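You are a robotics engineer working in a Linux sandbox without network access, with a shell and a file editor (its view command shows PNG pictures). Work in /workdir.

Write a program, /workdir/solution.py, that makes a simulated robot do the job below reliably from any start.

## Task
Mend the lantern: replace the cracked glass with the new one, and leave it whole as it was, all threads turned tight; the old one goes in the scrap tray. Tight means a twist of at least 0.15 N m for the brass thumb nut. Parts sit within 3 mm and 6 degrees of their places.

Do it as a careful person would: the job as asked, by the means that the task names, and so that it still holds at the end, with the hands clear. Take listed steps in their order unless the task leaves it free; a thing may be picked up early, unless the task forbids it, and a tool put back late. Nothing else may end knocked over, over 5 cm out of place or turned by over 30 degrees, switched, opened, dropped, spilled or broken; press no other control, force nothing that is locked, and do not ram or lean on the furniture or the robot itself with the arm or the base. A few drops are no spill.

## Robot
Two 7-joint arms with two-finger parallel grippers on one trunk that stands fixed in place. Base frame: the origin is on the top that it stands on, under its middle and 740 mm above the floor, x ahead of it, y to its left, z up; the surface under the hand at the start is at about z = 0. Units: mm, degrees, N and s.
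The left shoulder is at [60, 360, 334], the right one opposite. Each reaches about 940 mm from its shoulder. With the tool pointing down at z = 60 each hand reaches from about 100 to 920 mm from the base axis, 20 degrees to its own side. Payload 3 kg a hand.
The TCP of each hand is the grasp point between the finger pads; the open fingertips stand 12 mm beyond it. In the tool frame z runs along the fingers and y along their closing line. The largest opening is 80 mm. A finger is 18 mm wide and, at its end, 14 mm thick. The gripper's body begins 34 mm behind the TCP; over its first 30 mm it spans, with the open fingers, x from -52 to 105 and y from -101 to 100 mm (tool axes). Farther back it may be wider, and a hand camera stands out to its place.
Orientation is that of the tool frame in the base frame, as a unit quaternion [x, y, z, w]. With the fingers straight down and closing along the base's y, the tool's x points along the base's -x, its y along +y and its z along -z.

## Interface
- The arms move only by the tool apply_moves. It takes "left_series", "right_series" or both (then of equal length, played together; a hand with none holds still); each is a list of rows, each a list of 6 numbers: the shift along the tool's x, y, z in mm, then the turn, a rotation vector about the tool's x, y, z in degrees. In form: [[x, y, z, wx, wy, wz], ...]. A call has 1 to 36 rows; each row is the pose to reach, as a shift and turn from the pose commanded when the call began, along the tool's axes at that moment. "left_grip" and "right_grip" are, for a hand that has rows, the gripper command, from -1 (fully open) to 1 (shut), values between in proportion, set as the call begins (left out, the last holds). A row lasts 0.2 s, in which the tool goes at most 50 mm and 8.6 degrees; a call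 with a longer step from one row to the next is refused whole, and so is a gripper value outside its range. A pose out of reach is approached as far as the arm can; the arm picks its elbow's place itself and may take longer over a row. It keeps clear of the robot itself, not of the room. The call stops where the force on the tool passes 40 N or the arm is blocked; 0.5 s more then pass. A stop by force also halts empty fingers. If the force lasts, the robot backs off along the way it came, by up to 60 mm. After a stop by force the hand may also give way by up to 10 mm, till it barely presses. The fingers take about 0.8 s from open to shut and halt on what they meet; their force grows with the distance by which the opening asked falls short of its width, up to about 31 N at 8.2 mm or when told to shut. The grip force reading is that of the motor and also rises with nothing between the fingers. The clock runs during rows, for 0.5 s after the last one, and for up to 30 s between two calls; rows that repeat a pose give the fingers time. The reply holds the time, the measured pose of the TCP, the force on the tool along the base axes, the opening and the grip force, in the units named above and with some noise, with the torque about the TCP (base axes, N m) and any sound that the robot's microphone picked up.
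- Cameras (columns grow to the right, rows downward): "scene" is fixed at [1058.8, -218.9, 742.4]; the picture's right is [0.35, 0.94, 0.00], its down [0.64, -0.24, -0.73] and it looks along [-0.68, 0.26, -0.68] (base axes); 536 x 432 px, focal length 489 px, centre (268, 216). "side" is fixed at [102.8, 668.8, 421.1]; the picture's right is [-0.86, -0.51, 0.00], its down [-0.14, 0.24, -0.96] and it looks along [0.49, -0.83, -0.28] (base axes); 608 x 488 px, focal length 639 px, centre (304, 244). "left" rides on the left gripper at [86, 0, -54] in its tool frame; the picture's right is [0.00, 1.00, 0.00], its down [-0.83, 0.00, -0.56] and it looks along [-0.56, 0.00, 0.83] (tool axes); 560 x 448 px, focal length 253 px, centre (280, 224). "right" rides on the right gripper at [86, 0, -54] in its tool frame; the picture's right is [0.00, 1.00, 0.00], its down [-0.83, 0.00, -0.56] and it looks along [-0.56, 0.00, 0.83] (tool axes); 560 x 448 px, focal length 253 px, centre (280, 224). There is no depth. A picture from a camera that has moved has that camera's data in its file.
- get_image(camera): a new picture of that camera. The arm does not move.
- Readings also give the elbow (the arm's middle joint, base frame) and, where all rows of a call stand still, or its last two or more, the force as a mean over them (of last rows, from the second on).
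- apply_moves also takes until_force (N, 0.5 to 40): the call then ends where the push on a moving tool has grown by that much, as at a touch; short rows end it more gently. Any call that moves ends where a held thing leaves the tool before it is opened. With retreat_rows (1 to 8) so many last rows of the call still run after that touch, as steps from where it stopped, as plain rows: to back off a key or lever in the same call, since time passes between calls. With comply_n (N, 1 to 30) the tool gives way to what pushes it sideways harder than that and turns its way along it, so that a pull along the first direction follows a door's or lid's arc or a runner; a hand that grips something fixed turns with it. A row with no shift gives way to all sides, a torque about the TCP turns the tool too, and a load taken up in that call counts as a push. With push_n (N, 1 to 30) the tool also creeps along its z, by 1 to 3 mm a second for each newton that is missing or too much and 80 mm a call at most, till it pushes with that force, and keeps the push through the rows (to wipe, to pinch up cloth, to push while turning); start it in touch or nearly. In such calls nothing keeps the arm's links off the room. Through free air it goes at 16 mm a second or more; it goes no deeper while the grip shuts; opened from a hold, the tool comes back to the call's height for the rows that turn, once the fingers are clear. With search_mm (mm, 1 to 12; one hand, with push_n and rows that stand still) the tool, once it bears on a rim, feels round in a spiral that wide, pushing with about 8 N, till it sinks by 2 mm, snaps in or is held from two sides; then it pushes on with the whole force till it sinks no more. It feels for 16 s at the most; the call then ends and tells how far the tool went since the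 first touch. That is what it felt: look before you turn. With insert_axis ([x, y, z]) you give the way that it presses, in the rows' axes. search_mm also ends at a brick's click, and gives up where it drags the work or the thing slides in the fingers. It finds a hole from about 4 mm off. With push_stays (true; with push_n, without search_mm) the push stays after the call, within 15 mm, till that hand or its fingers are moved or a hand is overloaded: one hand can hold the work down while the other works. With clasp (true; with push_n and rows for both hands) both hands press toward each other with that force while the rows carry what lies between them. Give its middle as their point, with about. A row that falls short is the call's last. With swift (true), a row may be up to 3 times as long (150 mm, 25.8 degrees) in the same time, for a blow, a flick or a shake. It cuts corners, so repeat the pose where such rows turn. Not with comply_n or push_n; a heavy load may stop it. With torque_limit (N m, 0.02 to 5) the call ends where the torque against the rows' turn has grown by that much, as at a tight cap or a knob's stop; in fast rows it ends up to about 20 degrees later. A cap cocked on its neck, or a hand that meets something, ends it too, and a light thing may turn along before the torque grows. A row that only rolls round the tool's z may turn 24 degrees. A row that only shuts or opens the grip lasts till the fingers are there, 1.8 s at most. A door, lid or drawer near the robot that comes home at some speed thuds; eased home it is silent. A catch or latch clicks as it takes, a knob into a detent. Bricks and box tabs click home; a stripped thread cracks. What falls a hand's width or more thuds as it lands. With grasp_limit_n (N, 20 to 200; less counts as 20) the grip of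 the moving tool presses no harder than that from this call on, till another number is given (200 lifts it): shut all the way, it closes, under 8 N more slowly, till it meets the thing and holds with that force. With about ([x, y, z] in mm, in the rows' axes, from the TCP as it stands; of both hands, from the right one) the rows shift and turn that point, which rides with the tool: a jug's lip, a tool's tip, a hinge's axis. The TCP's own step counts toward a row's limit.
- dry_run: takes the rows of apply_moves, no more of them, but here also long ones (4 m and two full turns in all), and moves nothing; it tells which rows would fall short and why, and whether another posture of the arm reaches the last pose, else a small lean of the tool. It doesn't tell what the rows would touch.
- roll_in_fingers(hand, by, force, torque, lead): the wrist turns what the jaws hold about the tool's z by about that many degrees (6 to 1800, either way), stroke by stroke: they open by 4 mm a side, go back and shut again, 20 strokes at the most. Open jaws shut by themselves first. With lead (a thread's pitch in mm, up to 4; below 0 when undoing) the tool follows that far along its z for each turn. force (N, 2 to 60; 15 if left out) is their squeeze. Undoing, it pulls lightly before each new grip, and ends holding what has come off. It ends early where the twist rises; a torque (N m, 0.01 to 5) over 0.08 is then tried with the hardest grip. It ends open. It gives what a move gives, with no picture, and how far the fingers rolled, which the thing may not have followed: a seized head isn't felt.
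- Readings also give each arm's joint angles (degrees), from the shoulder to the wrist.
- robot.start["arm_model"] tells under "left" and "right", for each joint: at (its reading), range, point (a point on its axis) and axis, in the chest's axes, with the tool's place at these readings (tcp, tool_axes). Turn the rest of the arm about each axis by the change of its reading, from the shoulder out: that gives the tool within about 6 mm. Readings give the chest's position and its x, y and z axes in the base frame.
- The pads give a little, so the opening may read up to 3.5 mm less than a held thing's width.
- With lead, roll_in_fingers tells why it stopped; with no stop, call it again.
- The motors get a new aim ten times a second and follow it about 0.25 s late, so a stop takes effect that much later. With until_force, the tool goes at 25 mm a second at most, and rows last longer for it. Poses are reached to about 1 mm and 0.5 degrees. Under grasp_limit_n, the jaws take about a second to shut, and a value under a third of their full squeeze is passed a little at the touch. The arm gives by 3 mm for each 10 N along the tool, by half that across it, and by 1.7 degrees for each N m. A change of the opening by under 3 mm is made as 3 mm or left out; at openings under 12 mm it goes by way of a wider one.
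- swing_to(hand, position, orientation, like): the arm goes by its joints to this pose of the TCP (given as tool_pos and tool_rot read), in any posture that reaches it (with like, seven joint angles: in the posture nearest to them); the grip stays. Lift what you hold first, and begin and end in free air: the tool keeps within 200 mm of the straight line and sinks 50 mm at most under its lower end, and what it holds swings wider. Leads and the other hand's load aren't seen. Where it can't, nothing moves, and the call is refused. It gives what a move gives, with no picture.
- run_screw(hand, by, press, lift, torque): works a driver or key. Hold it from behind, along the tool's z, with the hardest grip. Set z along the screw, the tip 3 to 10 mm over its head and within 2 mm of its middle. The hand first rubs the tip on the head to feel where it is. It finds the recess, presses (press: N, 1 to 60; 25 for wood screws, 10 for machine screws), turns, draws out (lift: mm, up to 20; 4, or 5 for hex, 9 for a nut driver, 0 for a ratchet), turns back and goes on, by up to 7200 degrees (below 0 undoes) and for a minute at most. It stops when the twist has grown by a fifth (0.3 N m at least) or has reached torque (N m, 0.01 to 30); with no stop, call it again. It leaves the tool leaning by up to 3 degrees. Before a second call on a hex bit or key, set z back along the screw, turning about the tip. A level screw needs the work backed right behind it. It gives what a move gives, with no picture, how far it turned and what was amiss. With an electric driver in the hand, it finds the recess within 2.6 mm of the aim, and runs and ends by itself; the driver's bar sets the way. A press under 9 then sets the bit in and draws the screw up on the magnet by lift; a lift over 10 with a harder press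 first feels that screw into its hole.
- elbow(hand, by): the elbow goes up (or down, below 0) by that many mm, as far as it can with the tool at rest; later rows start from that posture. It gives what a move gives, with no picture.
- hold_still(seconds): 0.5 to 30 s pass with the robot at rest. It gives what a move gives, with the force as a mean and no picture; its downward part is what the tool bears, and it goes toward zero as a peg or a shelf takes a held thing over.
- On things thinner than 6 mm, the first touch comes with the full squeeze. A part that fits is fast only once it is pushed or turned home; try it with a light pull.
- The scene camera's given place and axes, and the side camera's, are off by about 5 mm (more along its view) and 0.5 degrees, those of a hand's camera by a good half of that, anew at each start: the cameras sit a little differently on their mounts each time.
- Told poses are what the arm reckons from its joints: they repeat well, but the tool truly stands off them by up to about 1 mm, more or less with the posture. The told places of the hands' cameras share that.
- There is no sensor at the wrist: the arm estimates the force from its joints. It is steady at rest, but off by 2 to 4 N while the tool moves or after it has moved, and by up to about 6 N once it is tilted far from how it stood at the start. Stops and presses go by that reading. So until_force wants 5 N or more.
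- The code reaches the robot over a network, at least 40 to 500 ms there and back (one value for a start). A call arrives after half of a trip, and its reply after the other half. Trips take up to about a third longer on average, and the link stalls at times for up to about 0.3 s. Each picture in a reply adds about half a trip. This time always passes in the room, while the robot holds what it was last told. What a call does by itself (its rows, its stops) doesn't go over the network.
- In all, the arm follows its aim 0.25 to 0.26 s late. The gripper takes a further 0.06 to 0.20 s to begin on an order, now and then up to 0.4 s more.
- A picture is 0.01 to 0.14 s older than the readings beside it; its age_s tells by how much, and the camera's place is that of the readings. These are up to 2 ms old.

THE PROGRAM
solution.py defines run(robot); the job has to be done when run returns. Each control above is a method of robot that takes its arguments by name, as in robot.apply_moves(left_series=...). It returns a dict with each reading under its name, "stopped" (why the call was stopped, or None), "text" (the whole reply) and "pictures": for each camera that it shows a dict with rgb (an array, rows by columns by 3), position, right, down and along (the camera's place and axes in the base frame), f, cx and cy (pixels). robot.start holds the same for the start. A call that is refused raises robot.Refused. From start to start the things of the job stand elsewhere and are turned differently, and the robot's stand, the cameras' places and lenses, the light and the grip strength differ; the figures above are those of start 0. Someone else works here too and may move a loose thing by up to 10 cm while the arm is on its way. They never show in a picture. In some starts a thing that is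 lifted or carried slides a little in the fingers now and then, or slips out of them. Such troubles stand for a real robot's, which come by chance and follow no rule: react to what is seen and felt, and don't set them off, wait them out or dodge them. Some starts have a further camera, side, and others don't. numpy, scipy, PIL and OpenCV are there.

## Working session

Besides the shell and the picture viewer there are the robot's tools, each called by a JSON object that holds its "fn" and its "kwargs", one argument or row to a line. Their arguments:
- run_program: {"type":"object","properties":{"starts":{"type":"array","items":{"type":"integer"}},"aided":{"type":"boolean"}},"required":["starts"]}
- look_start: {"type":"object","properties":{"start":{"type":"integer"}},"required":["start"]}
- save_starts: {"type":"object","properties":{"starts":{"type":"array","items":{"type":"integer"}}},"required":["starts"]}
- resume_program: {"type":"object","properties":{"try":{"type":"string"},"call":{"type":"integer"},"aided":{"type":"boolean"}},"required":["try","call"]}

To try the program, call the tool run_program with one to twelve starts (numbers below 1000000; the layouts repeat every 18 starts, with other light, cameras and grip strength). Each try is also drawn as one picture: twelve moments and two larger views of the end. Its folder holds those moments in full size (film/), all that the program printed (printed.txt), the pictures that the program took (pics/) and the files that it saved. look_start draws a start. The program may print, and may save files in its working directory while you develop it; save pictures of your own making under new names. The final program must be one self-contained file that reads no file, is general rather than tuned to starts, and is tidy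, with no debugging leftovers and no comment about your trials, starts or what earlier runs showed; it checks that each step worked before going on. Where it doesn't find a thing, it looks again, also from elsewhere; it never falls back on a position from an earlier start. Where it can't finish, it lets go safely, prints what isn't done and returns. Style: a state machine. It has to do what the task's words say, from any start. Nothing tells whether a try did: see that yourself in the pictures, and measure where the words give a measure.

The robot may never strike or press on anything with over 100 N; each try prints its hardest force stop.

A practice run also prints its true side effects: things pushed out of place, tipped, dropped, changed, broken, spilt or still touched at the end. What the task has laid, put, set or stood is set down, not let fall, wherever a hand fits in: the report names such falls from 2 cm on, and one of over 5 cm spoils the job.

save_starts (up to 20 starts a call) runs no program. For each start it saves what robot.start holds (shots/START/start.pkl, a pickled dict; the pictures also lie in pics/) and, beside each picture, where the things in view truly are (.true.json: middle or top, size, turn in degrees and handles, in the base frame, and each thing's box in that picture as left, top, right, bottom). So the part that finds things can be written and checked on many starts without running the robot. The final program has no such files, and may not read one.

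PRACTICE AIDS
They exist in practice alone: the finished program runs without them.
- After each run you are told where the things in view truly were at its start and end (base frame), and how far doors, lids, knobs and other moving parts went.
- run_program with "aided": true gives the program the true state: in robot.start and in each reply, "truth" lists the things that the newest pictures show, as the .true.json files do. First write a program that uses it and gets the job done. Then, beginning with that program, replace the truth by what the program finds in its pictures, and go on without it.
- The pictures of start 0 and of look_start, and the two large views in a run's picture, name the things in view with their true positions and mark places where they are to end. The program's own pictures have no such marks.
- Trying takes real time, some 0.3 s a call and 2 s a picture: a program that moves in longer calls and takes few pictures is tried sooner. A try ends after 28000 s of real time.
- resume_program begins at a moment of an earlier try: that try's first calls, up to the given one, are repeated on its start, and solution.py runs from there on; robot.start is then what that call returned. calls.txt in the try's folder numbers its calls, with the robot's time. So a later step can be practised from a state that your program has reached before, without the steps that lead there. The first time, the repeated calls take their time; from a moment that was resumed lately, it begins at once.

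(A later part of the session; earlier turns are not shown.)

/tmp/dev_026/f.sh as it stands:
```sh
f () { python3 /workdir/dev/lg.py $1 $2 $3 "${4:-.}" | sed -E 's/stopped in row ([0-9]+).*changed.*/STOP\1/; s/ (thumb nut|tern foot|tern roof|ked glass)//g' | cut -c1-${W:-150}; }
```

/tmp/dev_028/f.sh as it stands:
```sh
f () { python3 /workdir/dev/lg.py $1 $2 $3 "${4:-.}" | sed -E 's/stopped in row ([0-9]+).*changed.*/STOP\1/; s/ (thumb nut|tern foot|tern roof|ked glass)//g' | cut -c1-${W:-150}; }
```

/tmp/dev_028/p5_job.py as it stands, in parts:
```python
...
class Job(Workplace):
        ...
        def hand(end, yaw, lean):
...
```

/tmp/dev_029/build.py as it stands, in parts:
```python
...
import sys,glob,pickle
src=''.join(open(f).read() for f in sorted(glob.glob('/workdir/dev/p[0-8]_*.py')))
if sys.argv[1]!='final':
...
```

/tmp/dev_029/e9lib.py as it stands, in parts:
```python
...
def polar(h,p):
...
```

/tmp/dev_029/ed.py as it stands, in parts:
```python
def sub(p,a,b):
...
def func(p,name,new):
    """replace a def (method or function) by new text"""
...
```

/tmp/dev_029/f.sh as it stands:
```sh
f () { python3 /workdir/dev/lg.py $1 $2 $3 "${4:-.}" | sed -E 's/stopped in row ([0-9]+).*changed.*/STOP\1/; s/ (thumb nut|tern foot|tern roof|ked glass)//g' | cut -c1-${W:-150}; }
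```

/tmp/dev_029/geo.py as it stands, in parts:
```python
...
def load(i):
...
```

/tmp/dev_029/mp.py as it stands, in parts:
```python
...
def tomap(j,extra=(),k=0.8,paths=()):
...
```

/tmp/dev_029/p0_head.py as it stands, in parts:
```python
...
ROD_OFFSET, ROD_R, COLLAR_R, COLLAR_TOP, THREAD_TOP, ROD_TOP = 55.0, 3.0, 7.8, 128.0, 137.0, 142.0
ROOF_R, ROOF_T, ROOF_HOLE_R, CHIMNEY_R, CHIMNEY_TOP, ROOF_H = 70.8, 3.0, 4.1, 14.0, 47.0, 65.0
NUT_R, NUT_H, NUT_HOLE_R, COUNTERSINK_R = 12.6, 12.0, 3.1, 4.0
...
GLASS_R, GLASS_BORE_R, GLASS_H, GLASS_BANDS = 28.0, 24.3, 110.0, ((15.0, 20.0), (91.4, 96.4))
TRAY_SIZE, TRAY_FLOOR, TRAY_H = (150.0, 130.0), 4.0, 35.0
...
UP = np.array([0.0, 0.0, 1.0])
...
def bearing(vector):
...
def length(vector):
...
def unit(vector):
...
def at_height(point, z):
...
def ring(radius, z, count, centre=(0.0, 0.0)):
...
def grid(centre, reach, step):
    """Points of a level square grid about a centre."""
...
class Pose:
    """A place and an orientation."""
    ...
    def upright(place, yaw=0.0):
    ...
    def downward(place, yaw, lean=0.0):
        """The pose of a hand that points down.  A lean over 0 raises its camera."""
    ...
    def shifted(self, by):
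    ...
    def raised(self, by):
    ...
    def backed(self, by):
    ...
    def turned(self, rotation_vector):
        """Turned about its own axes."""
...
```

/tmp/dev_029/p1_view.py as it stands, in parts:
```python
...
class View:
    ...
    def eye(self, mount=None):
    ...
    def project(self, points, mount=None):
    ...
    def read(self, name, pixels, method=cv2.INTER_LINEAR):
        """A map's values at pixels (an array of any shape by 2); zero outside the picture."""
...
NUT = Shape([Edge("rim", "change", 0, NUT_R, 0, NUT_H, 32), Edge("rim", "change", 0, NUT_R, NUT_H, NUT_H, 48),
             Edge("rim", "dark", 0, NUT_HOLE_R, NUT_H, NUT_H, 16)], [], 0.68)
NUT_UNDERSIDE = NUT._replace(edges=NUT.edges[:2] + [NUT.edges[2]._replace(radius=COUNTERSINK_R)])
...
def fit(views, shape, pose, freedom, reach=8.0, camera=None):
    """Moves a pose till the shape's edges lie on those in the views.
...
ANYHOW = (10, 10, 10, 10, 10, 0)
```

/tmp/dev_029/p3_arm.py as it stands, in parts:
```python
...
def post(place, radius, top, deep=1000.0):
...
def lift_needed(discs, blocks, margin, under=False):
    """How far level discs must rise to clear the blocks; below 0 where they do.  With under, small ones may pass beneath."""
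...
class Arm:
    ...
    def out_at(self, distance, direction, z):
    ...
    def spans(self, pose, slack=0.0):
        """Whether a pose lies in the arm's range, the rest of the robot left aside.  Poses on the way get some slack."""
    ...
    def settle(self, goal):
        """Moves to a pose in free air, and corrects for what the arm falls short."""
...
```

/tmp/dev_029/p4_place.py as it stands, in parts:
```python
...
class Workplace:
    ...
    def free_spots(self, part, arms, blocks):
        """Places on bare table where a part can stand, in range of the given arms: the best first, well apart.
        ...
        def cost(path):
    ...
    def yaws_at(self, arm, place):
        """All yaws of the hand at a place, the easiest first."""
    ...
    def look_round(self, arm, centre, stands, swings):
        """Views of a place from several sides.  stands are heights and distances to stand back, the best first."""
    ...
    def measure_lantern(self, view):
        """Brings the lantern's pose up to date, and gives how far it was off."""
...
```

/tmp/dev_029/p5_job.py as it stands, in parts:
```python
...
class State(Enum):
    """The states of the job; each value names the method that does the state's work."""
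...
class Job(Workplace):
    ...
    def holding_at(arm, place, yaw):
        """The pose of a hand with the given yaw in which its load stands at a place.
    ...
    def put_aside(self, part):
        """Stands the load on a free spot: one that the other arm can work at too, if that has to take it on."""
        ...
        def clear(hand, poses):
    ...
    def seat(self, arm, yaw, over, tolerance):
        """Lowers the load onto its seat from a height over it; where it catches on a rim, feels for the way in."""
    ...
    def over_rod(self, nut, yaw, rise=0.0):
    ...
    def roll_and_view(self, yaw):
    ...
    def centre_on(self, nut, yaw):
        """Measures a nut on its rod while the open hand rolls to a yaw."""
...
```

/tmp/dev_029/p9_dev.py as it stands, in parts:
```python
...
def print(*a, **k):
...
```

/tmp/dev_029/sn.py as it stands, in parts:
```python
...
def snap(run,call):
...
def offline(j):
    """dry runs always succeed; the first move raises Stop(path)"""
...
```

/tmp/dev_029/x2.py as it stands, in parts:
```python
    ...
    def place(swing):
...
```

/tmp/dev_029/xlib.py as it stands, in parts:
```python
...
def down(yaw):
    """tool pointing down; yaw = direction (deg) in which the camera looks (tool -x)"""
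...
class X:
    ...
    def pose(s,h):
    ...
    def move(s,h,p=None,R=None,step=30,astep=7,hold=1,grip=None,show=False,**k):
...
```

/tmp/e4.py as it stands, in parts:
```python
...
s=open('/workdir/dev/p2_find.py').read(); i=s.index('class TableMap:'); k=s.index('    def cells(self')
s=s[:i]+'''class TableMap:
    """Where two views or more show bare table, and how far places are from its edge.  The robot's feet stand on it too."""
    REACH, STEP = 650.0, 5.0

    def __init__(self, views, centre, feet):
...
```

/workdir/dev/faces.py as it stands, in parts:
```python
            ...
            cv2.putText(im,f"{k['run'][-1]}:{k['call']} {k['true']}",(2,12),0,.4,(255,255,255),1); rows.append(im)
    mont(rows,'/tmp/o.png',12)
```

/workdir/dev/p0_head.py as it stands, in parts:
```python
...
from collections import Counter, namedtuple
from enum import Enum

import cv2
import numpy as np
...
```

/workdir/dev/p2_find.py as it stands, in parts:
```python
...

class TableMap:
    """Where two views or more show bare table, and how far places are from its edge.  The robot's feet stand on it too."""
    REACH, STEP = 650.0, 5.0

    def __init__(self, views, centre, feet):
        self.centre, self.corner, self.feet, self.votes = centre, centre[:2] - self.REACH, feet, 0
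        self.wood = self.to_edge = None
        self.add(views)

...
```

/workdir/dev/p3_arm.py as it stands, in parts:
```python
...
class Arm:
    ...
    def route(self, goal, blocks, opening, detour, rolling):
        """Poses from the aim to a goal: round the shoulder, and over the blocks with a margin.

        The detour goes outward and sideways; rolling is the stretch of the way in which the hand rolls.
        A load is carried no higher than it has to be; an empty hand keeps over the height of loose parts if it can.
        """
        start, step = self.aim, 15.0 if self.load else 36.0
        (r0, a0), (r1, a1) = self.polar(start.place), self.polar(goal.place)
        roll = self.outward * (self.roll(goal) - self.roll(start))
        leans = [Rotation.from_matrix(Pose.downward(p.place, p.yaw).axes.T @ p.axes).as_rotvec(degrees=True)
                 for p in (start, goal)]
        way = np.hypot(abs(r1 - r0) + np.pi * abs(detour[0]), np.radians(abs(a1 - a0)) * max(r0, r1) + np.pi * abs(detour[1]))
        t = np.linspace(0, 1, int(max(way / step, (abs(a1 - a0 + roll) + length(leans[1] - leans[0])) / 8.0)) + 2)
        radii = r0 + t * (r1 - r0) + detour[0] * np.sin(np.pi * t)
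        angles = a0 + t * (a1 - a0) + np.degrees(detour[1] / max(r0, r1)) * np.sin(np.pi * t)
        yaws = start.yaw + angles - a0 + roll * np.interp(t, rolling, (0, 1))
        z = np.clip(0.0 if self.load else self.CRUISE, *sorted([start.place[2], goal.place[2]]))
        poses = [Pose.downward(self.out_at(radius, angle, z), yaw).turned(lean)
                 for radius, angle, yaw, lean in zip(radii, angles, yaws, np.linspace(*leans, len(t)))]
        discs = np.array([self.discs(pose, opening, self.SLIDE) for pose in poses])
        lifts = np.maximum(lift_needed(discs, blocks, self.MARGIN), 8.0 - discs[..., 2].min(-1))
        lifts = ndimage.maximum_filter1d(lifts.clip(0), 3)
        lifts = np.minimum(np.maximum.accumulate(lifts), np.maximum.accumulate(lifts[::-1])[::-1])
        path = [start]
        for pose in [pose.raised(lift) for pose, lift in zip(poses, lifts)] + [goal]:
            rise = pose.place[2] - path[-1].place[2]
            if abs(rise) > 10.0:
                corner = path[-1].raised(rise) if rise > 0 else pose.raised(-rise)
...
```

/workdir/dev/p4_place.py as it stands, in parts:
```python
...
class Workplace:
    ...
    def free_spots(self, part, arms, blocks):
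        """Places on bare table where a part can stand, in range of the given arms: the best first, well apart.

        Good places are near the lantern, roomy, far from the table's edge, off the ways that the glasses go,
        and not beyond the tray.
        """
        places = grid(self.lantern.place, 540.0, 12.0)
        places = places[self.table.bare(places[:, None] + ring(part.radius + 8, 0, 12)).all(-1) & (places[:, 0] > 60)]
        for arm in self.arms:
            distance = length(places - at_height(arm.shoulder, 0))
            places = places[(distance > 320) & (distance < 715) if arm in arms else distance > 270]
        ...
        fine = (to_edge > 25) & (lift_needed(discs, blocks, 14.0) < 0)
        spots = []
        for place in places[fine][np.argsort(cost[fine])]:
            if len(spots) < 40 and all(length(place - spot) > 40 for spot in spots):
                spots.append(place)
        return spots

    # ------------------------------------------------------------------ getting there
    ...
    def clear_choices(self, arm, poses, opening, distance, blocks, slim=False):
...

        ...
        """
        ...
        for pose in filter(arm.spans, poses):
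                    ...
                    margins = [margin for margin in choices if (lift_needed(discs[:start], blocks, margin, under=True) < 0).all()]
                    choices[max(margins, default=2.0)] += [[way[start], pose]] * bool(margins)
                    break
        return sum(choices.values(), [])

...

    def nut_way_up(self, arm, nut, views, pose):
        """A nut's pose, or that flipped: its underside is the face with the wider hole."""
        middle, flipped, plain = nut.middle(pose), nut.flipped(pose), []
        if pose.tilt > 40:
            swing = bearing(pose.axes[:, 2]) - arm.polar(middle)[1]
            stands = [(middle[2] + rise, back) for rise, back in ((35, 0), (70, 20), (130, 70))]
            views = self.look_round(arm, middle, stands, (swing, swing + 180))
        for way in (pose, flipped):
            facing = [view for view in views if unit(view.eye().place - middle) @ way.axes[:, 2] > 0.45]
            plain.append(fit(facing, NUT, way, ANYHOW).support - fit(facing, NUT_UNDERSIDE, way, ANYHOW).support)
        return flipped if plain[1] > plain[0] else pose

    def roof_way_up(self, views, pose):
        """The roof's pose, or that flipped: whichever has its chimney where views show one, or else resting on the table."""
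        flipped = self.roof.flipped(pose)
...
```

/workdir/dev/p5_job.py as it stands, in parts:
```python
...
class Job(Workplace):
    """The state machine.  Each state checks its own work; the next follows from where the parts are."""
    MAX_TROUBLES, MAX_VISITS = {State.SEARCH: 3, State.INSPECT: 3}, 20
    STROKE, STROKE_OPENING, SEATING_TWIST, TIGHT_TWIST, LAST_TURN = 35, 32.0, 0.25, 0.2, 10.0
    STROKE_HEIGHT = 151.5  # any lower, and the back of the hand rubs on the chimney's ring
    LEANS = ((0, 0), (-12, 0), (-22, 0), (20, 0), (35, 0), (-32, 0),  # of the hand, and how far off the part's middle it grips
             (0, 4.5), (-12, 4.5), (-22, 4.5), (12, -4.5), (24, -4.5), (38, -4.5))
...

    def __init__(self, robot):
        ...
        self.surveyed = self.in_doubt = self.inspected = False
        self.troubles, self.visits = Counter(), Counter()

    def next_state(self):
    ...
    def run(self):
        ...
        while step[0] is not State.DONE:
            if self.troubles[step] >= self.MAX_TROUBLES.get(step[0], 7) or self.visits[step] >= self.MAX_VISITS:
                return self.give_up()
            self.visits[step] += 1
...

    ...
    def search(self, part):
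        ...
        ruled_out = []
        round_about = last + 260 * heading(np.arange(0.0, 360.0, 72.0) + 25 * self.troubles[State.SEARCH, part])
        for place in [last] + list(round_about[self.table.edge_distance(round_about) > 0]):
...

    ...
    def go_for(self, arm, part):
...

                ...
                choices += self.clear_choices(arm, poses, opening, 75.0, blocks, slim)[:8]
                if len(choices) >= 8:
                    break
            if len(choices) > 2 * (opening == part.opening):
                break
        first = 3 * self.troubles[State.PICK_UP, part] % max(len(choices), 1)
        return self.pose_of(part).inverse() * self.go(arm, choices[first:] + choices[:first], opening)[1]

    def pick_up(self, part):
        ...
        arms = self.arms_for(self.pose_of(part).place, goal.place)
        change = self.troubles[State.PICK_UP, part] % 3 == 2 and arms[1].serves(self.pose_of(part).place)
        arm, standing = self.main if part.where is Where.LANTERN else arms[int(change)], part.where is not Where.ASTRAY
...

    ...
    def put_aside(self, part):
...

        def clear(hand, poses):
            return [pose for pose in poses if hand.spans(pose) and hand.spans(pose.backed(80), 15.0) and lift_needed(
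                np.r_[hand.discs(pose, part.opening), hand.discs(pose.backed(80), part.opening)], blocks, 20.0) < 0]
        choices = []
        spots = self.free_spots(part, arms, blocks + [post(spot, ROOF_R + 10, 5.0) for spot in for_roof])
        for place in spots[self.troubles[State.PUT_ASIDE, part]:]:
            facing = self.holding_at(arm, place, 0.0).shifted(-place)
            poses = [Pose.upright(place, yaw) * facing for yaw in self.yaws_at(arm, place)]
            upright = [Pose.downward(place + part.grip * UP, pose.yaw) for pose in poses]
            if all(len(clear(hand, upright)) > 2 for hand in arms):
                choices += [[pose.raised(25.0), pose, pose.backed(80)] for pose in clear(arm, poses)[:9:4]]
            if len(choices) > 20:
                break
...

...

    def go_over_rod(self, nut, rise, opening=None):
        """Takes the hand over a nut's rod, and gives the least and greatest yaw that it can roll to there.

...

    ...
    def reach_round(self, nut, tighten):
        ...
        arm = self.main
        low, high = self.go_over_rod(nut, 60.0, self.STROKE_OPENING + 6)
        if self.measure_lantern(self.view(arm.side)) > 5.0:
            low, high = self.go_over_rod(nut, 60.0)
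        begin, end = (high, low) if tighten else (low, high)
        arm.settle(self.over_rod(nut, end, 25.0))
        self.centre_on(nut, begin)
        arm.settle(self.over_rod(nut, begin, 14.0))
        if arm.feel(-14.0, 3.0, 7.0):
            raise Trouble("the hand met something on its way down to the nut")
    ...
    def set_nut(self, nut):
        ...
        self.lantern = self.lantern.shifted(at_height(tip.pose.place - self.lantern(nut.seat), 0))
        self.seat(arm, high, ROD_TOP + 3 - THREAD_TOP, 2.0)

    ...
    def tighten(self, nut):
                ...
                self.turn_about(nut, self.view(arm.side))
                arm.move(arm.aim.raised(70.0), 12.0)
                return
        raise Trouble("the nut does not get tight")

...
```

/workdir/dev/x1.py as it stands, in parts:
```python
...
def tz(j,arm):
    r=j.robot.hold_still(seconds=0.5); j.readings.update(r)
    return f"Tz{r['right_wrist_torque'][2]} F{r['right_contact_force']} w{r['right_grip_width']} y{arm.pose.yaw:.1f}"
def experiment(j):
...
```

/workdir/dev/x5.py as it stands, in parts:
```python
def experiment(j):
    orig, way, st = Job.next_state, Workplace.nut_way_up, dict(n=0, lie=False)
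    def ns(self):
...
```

```bash
cd /workdir; for s in 151 169 187 205; do python3 dev/sh.py 028_start$s | cut -c1-700; done; . dev/f.sh; W=150 f 028_start169 90 420 '^\[\d+ t\S+\]\s+(r|STATE|l) ' | head -0; grep -n "STATE\|  r [0-9]* .*y" runs/028_start169/dev.txt | grep -A4 "STATE \(UNSCREW\|SET_NUT\|TIGHTEN\)" | cut -c1-120
```

```text
== 028_start151
   survey@0 unscrew:nut@90 aside:nut@232 unscrew:nut@242 aside:nut@404 pick:roof@415 aside:roof@427 pick:old@438 aside:old@452 pick:old@461 scrap:old@484 pick:new@494 seat_glass:new@510 pick:roof@611 seat_roof:roof@625 
 !627 SEAT_ROOF: roof left fingers | search:roof@629 
 !647 noted roof TABLE [489.2 -95.3 1.5] tilt 0 axis 0 tern roof [490.0, -95 | pick:roof@647 seat_roof:roof@663 
 !681 SEAT_ROOF: roof has slid in fingers | aside:roof@682 pick:roof@693 seat_roof:roof@706 pick:nut@730 set_nut:nut@742 tighten:nut@759 pick:nut@932 
 !940 PICK_UP: right arm did not get there: stopped in row 2 (right hand): a | pick:nut@942 set_nut:nut@952 
 !1037 SET_NUT: right arm did not get there: out of reach | set_nut:nut@1038 tighten:nut@1133 
 !1317 TIGHTEN: right arm did not get there: out of reach | inspect@1319 done@1597 
 !1597 The lantern is mended, and cracked glass is in tray. | [1597 t2189.6]
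== 028_start169
   survey@0 unscrew:nut@99 aside:nut@225 unscrew:nut@235 aside:nut@397 pick:roof@408 aside:roof@420 pick:old@431 aside:old@444 pick:old@453 scrap:old@478 pick:new@488 seat_glass:new@504 pick:roof@604 seat_roof:roof@618 pick:nut@642 set_nut:nut@654 tighten:nut@667 pick:nut@836 set_nut:nut@850 tighten:nut@875 inspect@1142 done@1214 
 !1214 The lantern is mended, and cracked glass is in tray. | [1214 t1582.2]
== 028_start187
   survey@0 unscrew:nut@90 aside:nut@216 unscrew:nut@226 aside:nut@390 pick:roof@400 aside:roof@414 pick:old@423 
 !431 PICK_UP: lantern is not where it was | look_again@432 pick:old@511 aside:old@523 pick:old@532 scrap:old@555 pick:new@565 seat_glass:new@583 pick:roof@684 seat_roof:roof@697 pick:nut@721 set_nut:nut@735 tighten:nut@752 pick:nut@949 set_nut:nut@963 tighten:nut@986 inspect@1263 done@1335 
 !1335 The lantern is mended, and cracked glass is in tray. | [1335 t1384.3]
== 028_start205
   survey@0 unscrew:nut@90 aside:nut@216 unscrew:nut@226 aside:nut@389 pick:roof@399 aside:roof@413 pick:old@424 
 !434 PICK_UP: lantern is not where it was | look_again@435 pick:old@514 aside:old@528 pick:old@537 scrap:old@562 pick:new@573 seat_glass:new@591 
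 !689 SEAT_GLASS: new glass does not go into its place | aside:new@690 pick:new@700 seat_glass:new@714 pick:roof@728 seat_roof:roof@742 pick:nut@768 set_nut:nut@782 tighten:nut@797 pick:nut@1022 set_nut:nut@1036 tighten:nut@1063 inspect@1442 done@1664 
 !1664 The lantern is mended, and cracked glass is in tray. | [1664 t1992.3]
77:[99 t79.2] STATE UNSCREW nut dry 68 real 79 cpu 5
78:[101 t79.2]     r 36 {'right_grip': 0.050000000000000044} [367.6 290.7 260.4] y-180.1 tilt0.1 F[0.0, -1.1, -0.5] Tz0.
79:[102 t88.2]     r 8 {'right_grip': 0.050000000000000044} [286.3 356.8 212. ] y-170.0 tilt0.3 F[-1.2, 0.4, -1.2] Tz0.0
81:[104 t90.9]     r 11  [286.2 356.5 176.7] y-100.1 tilt0.2 F[-2.0, 0.5, -0.9] Tz0.16 w37.8 g0.0  
83:[106 t94.2]     r 4  [285.9 356.4 177. ] y-170.1 tilt0.2 F[-0.5, 0.5, 0.5] Tz-0.02 w37.8 g0.1  
--
213:[235 t287.0] STATE UNSCREW nut dry 70 real 344 cpu 8
220:[243 t287.0]     r 36 {'right_grip': 0.050000000000000044} [212.3 278.  211.1] y9.6 tilt0.3 F[-1.0, 0.3, -1.0] Tz0.1
221:[244 t297.7]     r 2 {'right_grip': 0.050000000000000044} [212.3 277.9 211.4] y9.9 tilt0.3 F[-1.2, 0.2, -1.3] Tz0.12
223:[246 t298.8]     r 7  [210.2 279.2 176.2] y49.9 tilt0.2 F[-0.2, -0.2, -0.3] Tz0.1 w37.5 g0.1  
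224:[247 t301.2]     r 2  [211.3 278.9 176.4] y49.9 tilt0.3 F[-0.2, 0.0, -0.5] Tz0.12 w37.5 g0.1  
--
628:[654 t861.1] STATE SET_NUT nut dry 189 real 1023 cpu 21
629:[656 t861.1]     r 36  [187.8 222.5 224.3] y-206.8 tilt0.2 F[-0.8, 0.9, -0.9] Tz0.07 w22.4 g36.9  
630:[657 t869.8]     r 17  [284.4 354.8 211. ] y-169.0 tilt0.2 F[-0.8, 0.8, -1.2] Tz0.15 w22.4 g37.3  
632:[659 t873.9]     r 4  [285.7 354.8 177.2] y-168.5 tilt0.5 F[-0.3, 1.2, -0.7] Tz0.19 w22.4 g37.0  
633:[661 t875.7]     r 4  [285.7 354.9 177.5] y-99.0 tilt0.6 F[-0.7, 1.5, -0.9] Tz0.08 w22.4 g36.7  
--
641:[667 t885.2] STATE TIGHTEN nut dry 190 real 1055 cpu 22
642:[669 t885.2]     r 13 {'right_grip': 0.050000000000000044} [285.5 354.  211.4] y-170.4 tilt0.4 F[-0.5, 0.7, -0.1] Tz
644:[671 t888.8]     r 4  [286.6 354.5 177.3] y-170.2 tilt0.4 F[-0.3, 1.1, -1.3] Tz0.14 w37.5 g0.1  
645:[672 t890.6]     r 2  [286.7 354.4 175.9] y-169.8 tilt0.3 F[0.4, 0.7, -1.2] Tz0.16 w37.5 g0.0  
646:[673 t891.9]     r 2  [286.8 354.  176.2] y-170.1 tilt0.4 F[-1.0, 0.2, -0.8] Tz0.14 w37.5 g0.2  
--
827:[850 t1165.7] STATE SET_NUT nut dry 192 real 1434 cpu 23
834:[858 t1165.7]     r 36  [227.5 -54.9  33.4] y39.4 tilt0.6 F[-0.7, 0.4, -1.8] Tz0.09 w22.4 g37.2  
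835:[859 t1176.6]     r 36  [228.1 134.3 175. ] y20.0 tilt0.6 F[-0.2, -0.4, -0.8] Tz0.09 w22.4 g36.5  
836:[860 t1184.5]     r 15  [209.7 276.2 211.9] y8.9 tilt0.4 F[0.5, 0.8, -1.8] Tz-0.06 w22.4 g36.9  
838:[862 t1188.2]     r 4  [209.  276.4 177.7] y8.9 tilt0.4 F[0.2, 0.8, -1.4] Tz0.2 w22.4 g37.0  
--
852:[875 t1211.0] STATE TIGHTEN nut dry 199 real 1503 cpu 25
859:[883 t1211.0]     r 9 {'right_grip': 0.050000000000000044} [209.5 277.6 211.4] y8.6 tilt0.3 F[0.1, -1.1, -0.5] Tz0.0
861:[885 t1214.9]     r 4  [207.6 275.7 176. ] y8.6 tilt0.3 F[-1.0, -0.3, 0.1] Tz0.23 w37.5 g0.0  
862:[886 t1216.7]     r 2  [207.9 275.6 177.1] y8.6 tilt0.3 F[-0.8, -0.6, -0.2] Tz0.13 w37.5 g0.0  
863:[887 t1217.8]     r 2  [207.6 275.4 176. ] y8.1 tilt0.3 F[-0.1, -0.6, -0.6] Tz0.18 w37.5 g0.0  
```

```bash
cd /workdir; cat > /tmp/e.py <<'EOF'
import sys; sys.path.insert(0,'/workdir/dev')
from ed import *
sub('0','from enum import Enum\n','from enum import Enum\nfrom itertools import product\n')
# 1. hole radius
sub('2','''class TableMap:''','''def hole_radius(view, pose):
    """How wide the hole looks in the face that a nut has on top at a pose."""
    points = grid((0, 0), 7.0, 0.25)
    out, dark = length(points), view.read("dark", view.project(pose(points + NUT_H * UP)))
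    face = np.median(dark[(out > 5) & (out < 7)])
    return 5 * np.sqrt(np.mean(abs(dark - face)[out < 5] > (np.percentile(dark[out < 3], 80) - face) / 2))


class TableMap:''')
func('4','nut_way_up','''
    def nut_way_up(self, arm, nut, views, pose):
        """A nut's pose, or that flipped: its underside is the face with the wider hole."""
        middle, flipped, against = nut.middle(pose), nut.flipped(pose), 0.0
        if pose.tilt > 40:
            swing = bearing(pose.axes[:, 2]) - arm.polar(middle)[1]
            stands = [(middle[2] + rise, back) for rise, back in ((35, 0), (70, 20), (130, 70))]
            views = self.look_round(arm, middle, stands, (swing, swing + 180))
        for view, (way, sign) in product(views, ((pose, 1), (flipped, -1))):
            if unit(view.eye().place - middle) @ way.axes[:, 2] > 0.45:
                face = max((fit([view], shape, way, ANYHOW) for shape in (NUT, NUT_UNDERSIDE)), key=lambda result: result.support)
                against += sign * (face.support > 0.4) * (hole_radius(view, face.pose) - NUT_HOLE_R - 0.23)
        return flipped if against > 0 else pose
''')
# 2. over the rod
func('5','go_over_rod','''
    def go_over_rod(self, nut, opening=None):
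        """Takes the hand high over a nut's rod, and gives the least and greatest yaw that it can roll to lower down.

        The camera stays on the outside: so the hand's body passes beside the chimney's ring.  The hand comes and
        goes at the least yaw.  After a trouble, it asks for room to spare.
        """
        arm, middle = self.main, float(bearing(self.lantern.place - self.lantern(nut.seat)))
        yaws = [yaw for yaw in middle + np.arange(-self.STROKE, self.STROKE + 1, 5) if arm.spans(self.over_rod(nut, yaw))]
        ranges = [(low, high) for low in yaws[::2] for high in yaws[::-2] if high - low >= 25]
        ranges.sort(key=lambda ends: ends[0] - ends[1])
        choices, spare = [], 4.0 * (self.setbacks % 3)
        for low, high in ranges:
            sweep = np.linspace(low - spare, high + spare, 5)
            stops = [(low, 60.0), (low, 44.0)] + [(yaw, 28.0) for yaw in sweep] + [(yaw, 0.0) for yaw in sweep[::-1]]
            choices.append([self.over_rod(nut, *stop) for stop in stops])
        return ranges[choices.index(self.go(arm, choices, opening))]
''')
sub('5','''        low, high = self.go_over_rod(nut, 60.0, self.STROKE_OPENING + 6)
        if self.measure_lantern(self.view(arm.side)) > 5.0:
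            low, high = self.go_over_rod(nut, 60.0)
        begin, end = (high, low) if tighten else (low, high)
        arm.settle(self.over_rod(nut, end, 25.0))
        self.centre_on(nut, begin)
''','''        low, high = self.go_over_rod(nut, self.STROKE_OPENING + 6)
        if self.measure_lantern(self.view(arm.side)) > 5.0:
            low, high = self.go_over_rod(nut)
        begin, end = (high, low) if tighten else (low, high)
        arm.settle(self.over_rod(nut, low, 25.0))
        self.centre_on(nut, high)
''')
sub('5','''        low, high = self.go_over_rod(nut, 60.0)
        if self.measure_lantern(self.view(arm.side)) > 5.0:
            low, high = self.go_over_rod(nut, 60.0)
        arm.settle(self.holding_at(arm, at_height(self.lantern(nut.seat), ROD_TOP + 20), low))
        views = [self.view(arm.side), self.roll_and_view(high)]
''','''        low, high = self.go_over_rod(nut)
        if self.measure_lantern(self.view(arm.side)) > 5.0:
            low, high = self.go_over_rod(nut)
        arm.settle(self.holding_at(arm, at_height(self.lantern(nut.seat), ROD_TOP + 20), low))
        views = [self.roll_and_view(high), self.roll_and_view(low)]
''')
sub('5','self.seat(arm, high, ROD_TOP + 3 - THREAD_TOP, 2.0)','self.seat(arm, low, ROD_TOP + 3 - THREAD_TOP, 2.0)')
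sub('5','''                arm.move(arm.aim.raised(70.0), 12.0)
                return
''','''                for yaw, rise in ((arm.aim.yaw, 25.0), (end, 25.0), (end, 60.0)):
                    arm.move(self.over_rod(nut, yaw, rise), 12.0)
                return
''')
sub('5','''        self.troubles, self.visits = Counter(), Counter()
''','''        self.troubles, self.visits, self.setbacks = Counter(), Counter(), 0
''')
sub('5','''            if self.troubles[step] >= self.MAX_TROUBLES.get(step[0], 7) or self.visits[step] >= self.MAX_VISITS:
''','''            self.setbacks = self.troubles[step]
            if self.setbacks >= self.MAX_TROUBLES.get(step[0], 7) or self.visits[step] >= self.MAX_VISITS:
''')
sub('5','''    """The state machine.  Each state checks its own work; the next follows from where the parts are."""
''','''    """The state machine.  Each state checks its own work; the next follows from where the parts are.

    setbacks tells how often in a row the present step has failed: each new try goes a little differently.
    """
''')
sub('5','25 * self.troubles[State.SEARCH, part]','25 * self.setbacks')
sub('5','3 * self.troubles[State.PICK_UP, part] % max','3 * self.setbacks % max')
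sub('5','change = self.troubles[State.PICK_UP, part] % 3 == 2','change = self.setbacks % 3 == 2')
# 3. choices
sub('5','''                if len(choices) >= 8:
''','''                if len(choices) > 8:
''')
sub('4','''                    choices[max(margins, default=2.0)] += [[way[start], pose]] * bool(margins)
''','''                    if margins and arm.spans(way[start]):
                        choices[max(margins)].append([way[start], pose])
''')
# 4. route
sub('3','''        z = np.clip(0.0 if self.load else self.CRUISE, *sorted([start.place[2], goal.place[2]]))
        poses = [Pose.downward(self.out_at(radius, angle, z), yaw).turned(lean)
                 for radius, angle, yaw, lean in zip(radii, angles, yaws, np.linspace(*leans, len(t)))]
''','''        level = np.clip(0.0 if self.load else self.CRUISE, *sorted([start.place[2], goal.place[2]]))
        heights = np.minimum(np.linspace(start.place[2] if length(leans[0]) > 15 else level, level, len(t)), level)
        poses = [Pose.downward(self.out_at(radius, angle, z), yaw).turned(lean)
                 for radius, angle, z, yaw, lean in zip(radii, angles, heights, yaws, np.linspace(*leans, len(t)))]
''')
sub('3','''        A load is carried no higher than it has to be; an empty hand keeps over the height of loose parts if it can.
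''','''        A load is carried no higher than it has to be; an empty hand keeps over the height of loose parts if it can,
        but one that leans rises only as it comes upright.
''')
# 5. put aside
sub('5','''        def clear(hand, poses):
            return [pose for pose in poses if hand.spans(pose) and hand.spans(pose.backed(80), 15.0) and lift_needed(
                np.r_[hand.discs(pose, part.opening), hand.discs(pose.backed(80), part.opening)], blocks, 20.0) < 0]
''','''        def clear(hand, pose, slim=False):
            discs = np.concatenate([hand.discs(stop, part.opening, slim=slim) for stop in (pose, pose.backed(80))])
            return hand.spans(pose) and hand.spans(pose.backed(80), 15.0) and lift_needed(discs, blocks, 10 if slim else 20) < 0
''')
sub('5','''        for place in spots[self.troubles[State.PUT_ASIDE, part]:]:
''','''        for slim, place in product((False, True), spots[self.setbacks:]):
''')
sub('5','''            if all(len(clear(hand, upright)) > 2 for hand in arms):
                choices += [[pose.raised(25.0), pose, pose.backed(80)] for pose in clear(arm, poses)[:9:4]]
''','''            if all(sum(clear(hand, pose) for pose in upright) > 2 for hand in arms):
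                choices += [[pose.raised(25.0), pose, pose.backed(80)] for pose in poses if clear(arm, pose, slim)][:9:4]
''')
EOF
python3 /tmp/e.py && cat dev/vw.py && python3 dev/build.py final && cat > /tmp/t.py <<'EOF'
import sys,time; sys.path.insert(0,'/workdir/dev')
from sn import *
j=snap('029_start2',177); j.setbacks=0
import pickle
st=pickle.load(open('/workdir/shots/2/start.pkl','rb')) if __import__('os').path.exists('/workdir/shots/2/start.pkl') else None
j.readings={'right_grip_width':22.4,'left_grip_width':80}
for a in j.arms: a.readings=j.readings
offline(j)
g=j.go
def go(arm,choices,*a):
    print(len(choices),[(c[1].place.round(),round(c[1].yaw)) for c in choices]); return g(arm,choices,*a)
j.go=go
t=time.time()
try: j.put_aside(j.nuts[0])
except Stop as s: print('path',len(s.args[1]),s.args[1][-1].place,time.time()-t)
EOF
python3 /tmp/t.py
```

```text
import sys,pickle,glob; sys.path.insert(0,'/workdir/dev')
from mont import *
exec(''.join(open(f).read() for f in sorted(glob.glob('/workdir/dev/p[0-8]_*.py'))))
np.set_printoptions(precision=1,suppress=True,linewidth=200)
def views(run): return pickle.load(open(f'/workdir/runs/{run}/views.pkl','rb'))
def mkv(d):
    cam=Camera(); cam.mount=d['mount']; cam.wood=d['wood']; cam.calibrated=bool(np.any(d['mount']))
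    a=d['told'][1]; pic=dict(rgb=cv2.imdecode(d['jpg'],1),right=a[:,0],down=a[:,1],along=a[:,2],position=d['told'][0],f=d['f'],cx=d['c'][0]+.5,cy=d['c'][1]+.5)
    v=View(pic,cam,d['limbs'],d['tool'] and Pose(*d['tool']),d['opening'],d.get('load',())); v.d=d; return v
def tr(d,name): return [x for x in d['truth'] or [] if x['name']==name]
def draw(v,shape=None,pose=None,k=2,reach=2.0,box=None):
    im=cv2.resize((v.rgb*(0.6+0.4*v.map('open')[...,None])).astype('u1'),None,fx=k,fy=k,interpolation=cv2.INTER_CUBIC)
    if shape:
        e=find_edges(v,shape,pose,None,reach)
        if e:
            P=v.project(pose(e[0])); ok=e[3]&(abs(((P-e[1])*e[2]).sum(-1))<e[4])
            for p,q,o,f in zip(P,e[1],ok,e[3]):
                cv2.circle(im,tuple(((p+.5)*k).astype(int)),1,(0,255,0) if o else (255,0,0) if f else (0,0,255),-1)
    return im if box is None else im[box[1]*k:box[3]*k,box[0]*k:box[2]*k]
2048 lines
3 [(array([361., 258.,  18.]), -224), (array([494., 187.,  18.]), -237), (array([361., 258.,  18.]), -224)]Traceback (most recent call last):
  File "/tmp/t.py", line 14, in <module>
    try: j.put_aside(j.nuts[0])
         ~~~~~~~~~~~^^^^^^^^^^^
  File "<string>", line 1775, in put_aside
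  File "/tmp/t.py", line 11, in go
    print(len(choices),[(c[1].place.round(),round(c[1].yaw)) for c in choices]); return g(arm,choices,*a)
                                                                                        ~^^^^^^^^^^^^^^^^
  File "<string>", line 1143, in go
vw.Trouble: the right arm finds no way
```

```bash
cd /workdir; cat > /tmp/t.py <<'EOF'
import sys,time; sys.path.insert(0,'/workdir/dev')
from sn import *
from mp import tomap
j=snap('029_start2',177); j.setbacks=0
j.readings={'right_grip_width':22.4,'left_grip_width':80}
for a in j.arms: a.readings=j.readings
offline(j)
arm=j.arms[0]; part=arm.load
print(arm.aim.place,arm.aim.yaw,180-arm.aim.tilt,part.held.tilt, part.held.place)
blocks = j.blocks() + [post(j.tray.place, 55.0, TRAY_FLOOR + GLASS_H)]
for_roof = j.free_spots(j.roof, [arm], blocks)[:1]
spots = j.free_spots(part, [arm], blocks + [post(spot, ROOF_R + 10, 5.0) for spot in for_roof])
for place in spots[:40]:
    facing = j.holding_at(arm, place, 0.0).shifted(-place)
    poses = [Pose.upright(place, yaw) * facing for yaw in j.yaws_at(arm, place)]
    upright = [Pose.downward(place + part.grip * UP, pose.yaw) for pose in poses]
    def clear(hand,pose,slim=False):
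        discs = np.concatenate([hand.discs(stop, part.opening, slim=slim) for stop in (pose, pose.backed(80))])
        return lift_needed(discs, blocks, 10 if slim else 20) < 0
    print(place.round(), round(180-facing.tilt), 'up',sum(clear(arm,p) and arm.spans(p) for p in upright), 'spans',sum(arm.spans(p) and arm.spans(p.backed(80),15) for p in poses), 'clear',sum(clear(arm,p) for p in poses), sum(clear(arm,p,True) for p in poses), 'both',sum(clear(arm,p,True) and arm.spans(p) and arm.spans(p.backed(80),15) for p in poses))
cv2.imwrite('/tmp/o.png',tomap(j,[(s,(0,0,255)) for s in spots]))
EOF
python3 /tmp/t.py
```

```text
[653.2  26.6  33.5] -242.89628150980636 24.0 24.134104657302522 [1.8 0.1 5. ]
[580.  27.   0.] 47 up 0 spans 17 clear 0 0 both 0
[340.  27.   0.] 47 up 0 spans 26 clear 0 0 both 0
[520.  87.   0.] 47 up 0 spans 17 clear 1 4 both 1
[556.  63.   0.] 47 up 0 spans 17 clear 0 2 both 1
[460. 111.   0.] 47 up 0 spans 19 clear 0 1 both 0
[ 496. -141.    0.] 47 up 0 spans 26 clear 0 0 both 0
[616.   3.   0.] 47 up 0 spans 15 clear 0 0 both 0
[340. -21.   0.] 47 up 0 spans 26 clear 0 0 both 0
[580. -21.   0.] 47 up 0 spans 19 clear 0 0 both 0
[304.  51.   0.] 47 up 0 spans 26 clear 0 0 both 0
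[496. 135.   0.] 47 up 0 spans 15 clear 3 5 both 0
[484.  63.   0.] 47 up 0 spans 19 clear 0 0 both 0
[364. -57.   0.] 47 up 0 spans 26 clear 0 0 both 0
[460. 159.   0.] 47 up 0 spans 17 clear 3 5 both 1
[424.  75.   0.] 47 up 0 spans 23 clear 0 0 both 0
[268.  75.   0.] 47 up 0 spans 26 clear 0 0 both 0
[376.  51.   0.] 47 up 0 spans 26 clear 0 0 both 0
[604.  63.   0.] 47 up 0 spans 15 clear 0 4 both 1
[556. 111.   0.] 47 up 0 spans 15 clear 2 5 both 1
[424. 195.   0.] 47 up 0 spans 15 clear 5 8 both 0
[652. -33.   0.] 47 up 0 spans 15 clear 0 1 both 1
[304.   3.   0.] 47 up 0 spans 26 clear 0 0 both 0
[256. 123.   0.] 47 up 0 spans 26 clear 0 3 both 3
[ 532. -117.    0.] 47 up 0 spans 26 clear 0 0 both 0
[424. 135.   0.] 47 up 0 spans 19 clear 0 0 both 0
[388. 219.   0.] 47 up 0 spans 15 clear 5 8 both 1
[652.  27.   0.] 47 up 25 spans 13 clear 1 4 both 0
[220.  99.   0.] 47 up 0 spans 26 clear 0 1 both 1
[ 520. -213.    0.] 47 up 0 spans 26 clear 0 0 both 0
[268. 171.   0.] 47 up 0 spans 23 clear 4 7 both 7
[328. 219.   0.] 47 up 0 spans 17 clear 3 8 both 5
[496. 183.   0.] 47 up 18 spans 14 clear 5 7 both 1
[268.  27.   0.] 47 up 0 spans 26 clear 0 0 both 0
[532. 159.   0.] 47 up 27 spans 13 clear 4 6 both 0
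[304.  99.   0.] 47 up 0 spans 26 clear 0 0 both 0
[364. 255.   0.] 47 up 5 spans 15 clear 7 11 both 3
[340.  75.   0.] 47 up 0 spans 26 clear 0 0 both 0
[460. 219.   0.] 47 up 12 spans 13 clear 6 8 both 0
[424. 243.   0.] 47 up 8 spans 13 clear 7 9 both 0
[700. -45.   0.] 47 up 0 spans 13 clear 1 2 both 0
```

View /tmp/o.png

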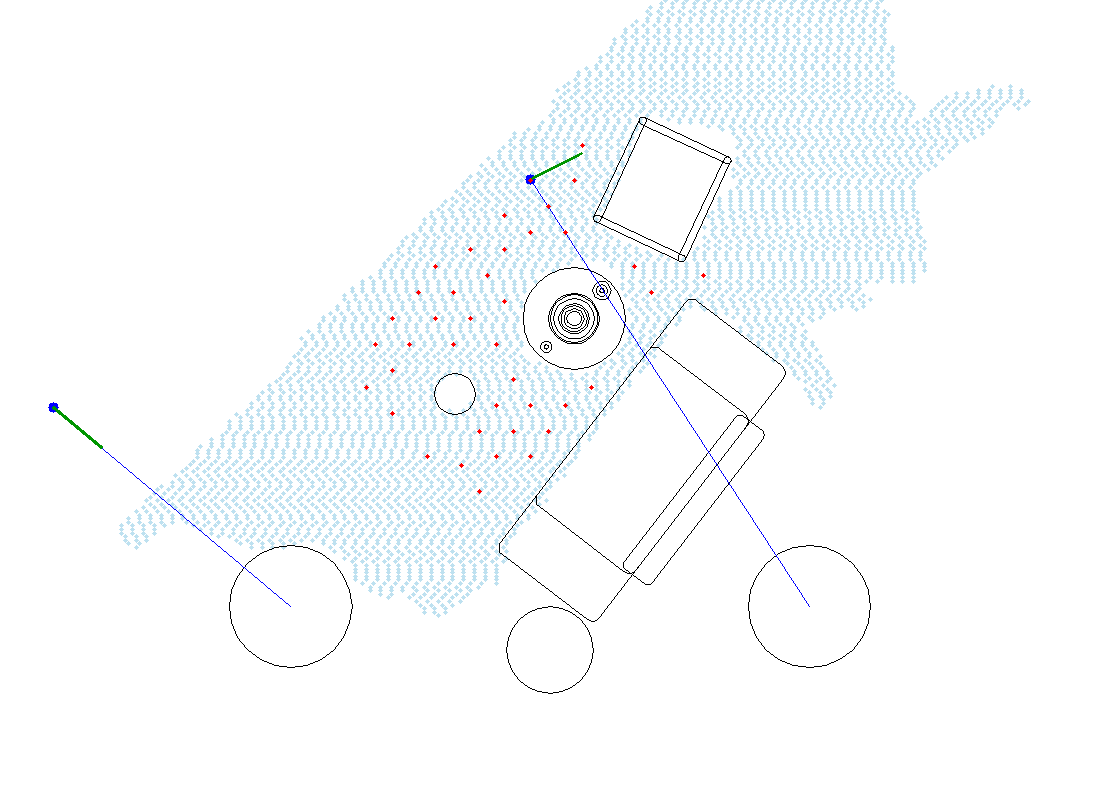

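```bash
cd /workdir; cat > /tmp/e.py <<'EOF'
import sys; sys.path.insert(0,'/workdir/dev')
from ed import *
sub('4','''        spots = []
        for place in places[fine][np.argsort(cost[fine])]:
            if len(spots) < 40 and all(length(place - spot) > 40 for spot in spots):
                spots.append(place)
        return spots
''','''        places, spots = places[fine][np.argsort(cost[fine])], []
        while len(places):
            spots.append(places[0])
            places = places[length(places - places[0]) > 40]
        return spots
''')
EOF
python3 /tmp/e.py; cat > /tmp/t.py <<'EOF'
import sys,time; sys.path.insert(0,'/workdir/dev')
from sn import *
j=snap('029_start2',177); j.setbacks=0
j.readings={'right_grip_width':22.4,'left_grip_width':80}
for a in j.arms: a.readings=j.readings
offline(j)
g=j.go
def go(arm,choices,*a):
    print(len(choices),[(c[1].place.round(),round(c[1].yaw)) for c in choices]); return g(arm,choices,*a)
j.go=go
t=time.time()
try: j.put_aside(j.nuts[0])
except Stop as s: print('path',len(s.args[1]),s.args[1][-1].place,time.time()-t)
EOF
python3 /tmp/t.py; cat dev/cov2.py
```

```text
21 [(array([361., 258.,  18.]), -224), (array([ 644., -439.,   18.]), 28), (array([ 643., -446.,   18.]), -56), (array([ 641., -446.,   18.]), -80), (array([ 609., -465.,   18.]), 13), (array([ 609., -466.,   18.]), 1), (array([ 607., -469.,   18.]), -47), (array([ 561., -476.,   18.]), 23), (array([ 561., -478.,   18.]), -1), (array([ 559., -481.,   18.]), -49), (array([ 668., -475.,   18.]), 37), (array([ 663., -482.,   18.]), -107), (array([ 691., -326.,   18.]), -56), (array([ 690., -326.,   18.]), -68), (array([ 735., -290.,   18.]), -102), (array([ 690., -374.,   18.]), -61), (array([ 689., -374.,   18.]), -73), (array([ 735., -338.,   18.]), -106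), (array([ 771., -314.,   18.]), -104), (array([ 679., -414.,   18.]), 55), (array([ 676., -422.,   18.]), -89)]
path 48 [ 642.7 -445.6   43. ] 2.464780330657959
"""coverage of grasps for a nut that lies on the table near its carry route or its spot"""
from mp import *
import time
rng=np.random.default_rng(0)
def study(run,N=24):
    S=[(int(l[1:].split()[0]),l) for l in open(f'/workdir/runs/{run}/dev.txt') if 'STATE PICK_UP nut' in l]
    j=snap(run,S[0][0]); offline(j); j.making_room=lambda a,p:iter([0])
    nuts=[n for n in j.nuts if n.where is Where.TABLE]; nut=nuts[0]; homes=[n.pose.place.copy() for n in nuts]
    def test(place):
        nut.pose=Pose.upright(place)
        for arm in j.arms_for(place):
            try: j.go_for(arm,nut)
            except Stop as s: return True
            except Trouble: pass
        return False
    out=[]; res=[]
    for kind in 'rm':
        n=ok=0
        while n<N:
            h=homes[rng.integers(len(homes))]; rod=at_height(j.lantern(j.nuts[rng.integers(2)].seat),0)
            p=rod+(h-rod)*rng.random()+np.r_[rng.normal(0,20,2),0] if kind=='r' else h+rng.uniform(40,100)*heading(rng.uniform(0,360))
            if lift_needed(level_discs(p[None],NUT_R-1),j.blocks([nut]),0.0)[0]>0 or j.table.edge_distance(p[None])[0]<10: continue
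            r=test(p); n+=1; ok+=r; out.append((p,(0,160,0) if r else (0,0,255)))
        res.append(n-ok)
    nut.pose=Pose.upright(homes[0]); im=tomap(j,out)
    c=(int(550-j.lantern.place[1]*0.72),int(650-j.lantern.place[0]*0.72))
    print(run,'fails route/moved of',N,res,flush=True)
    return cv2.copyMakeBorder(im,300,300,300,300,0)[c[1]+300-230:c[1]+300+230,c[0]+300-230:c[0]+300+230]
if __name__=='__main__':
    ims=[study(r) for r in sys.argv[2:]]
    while len(ims)%3: ims.append(ims[0]*0)
    cv2.imwrite(sys.argv[1],np.vstack([np.hstack(ims[i:i+3]) for i in range(0,len(ims),3)]))
```

```bash
cd /workdir; python3 dev/build.py dev exp=dev/x5.py; python3 -m pyflakes solution.py 2>/dev/null | head
```

```text
2194 lines
```

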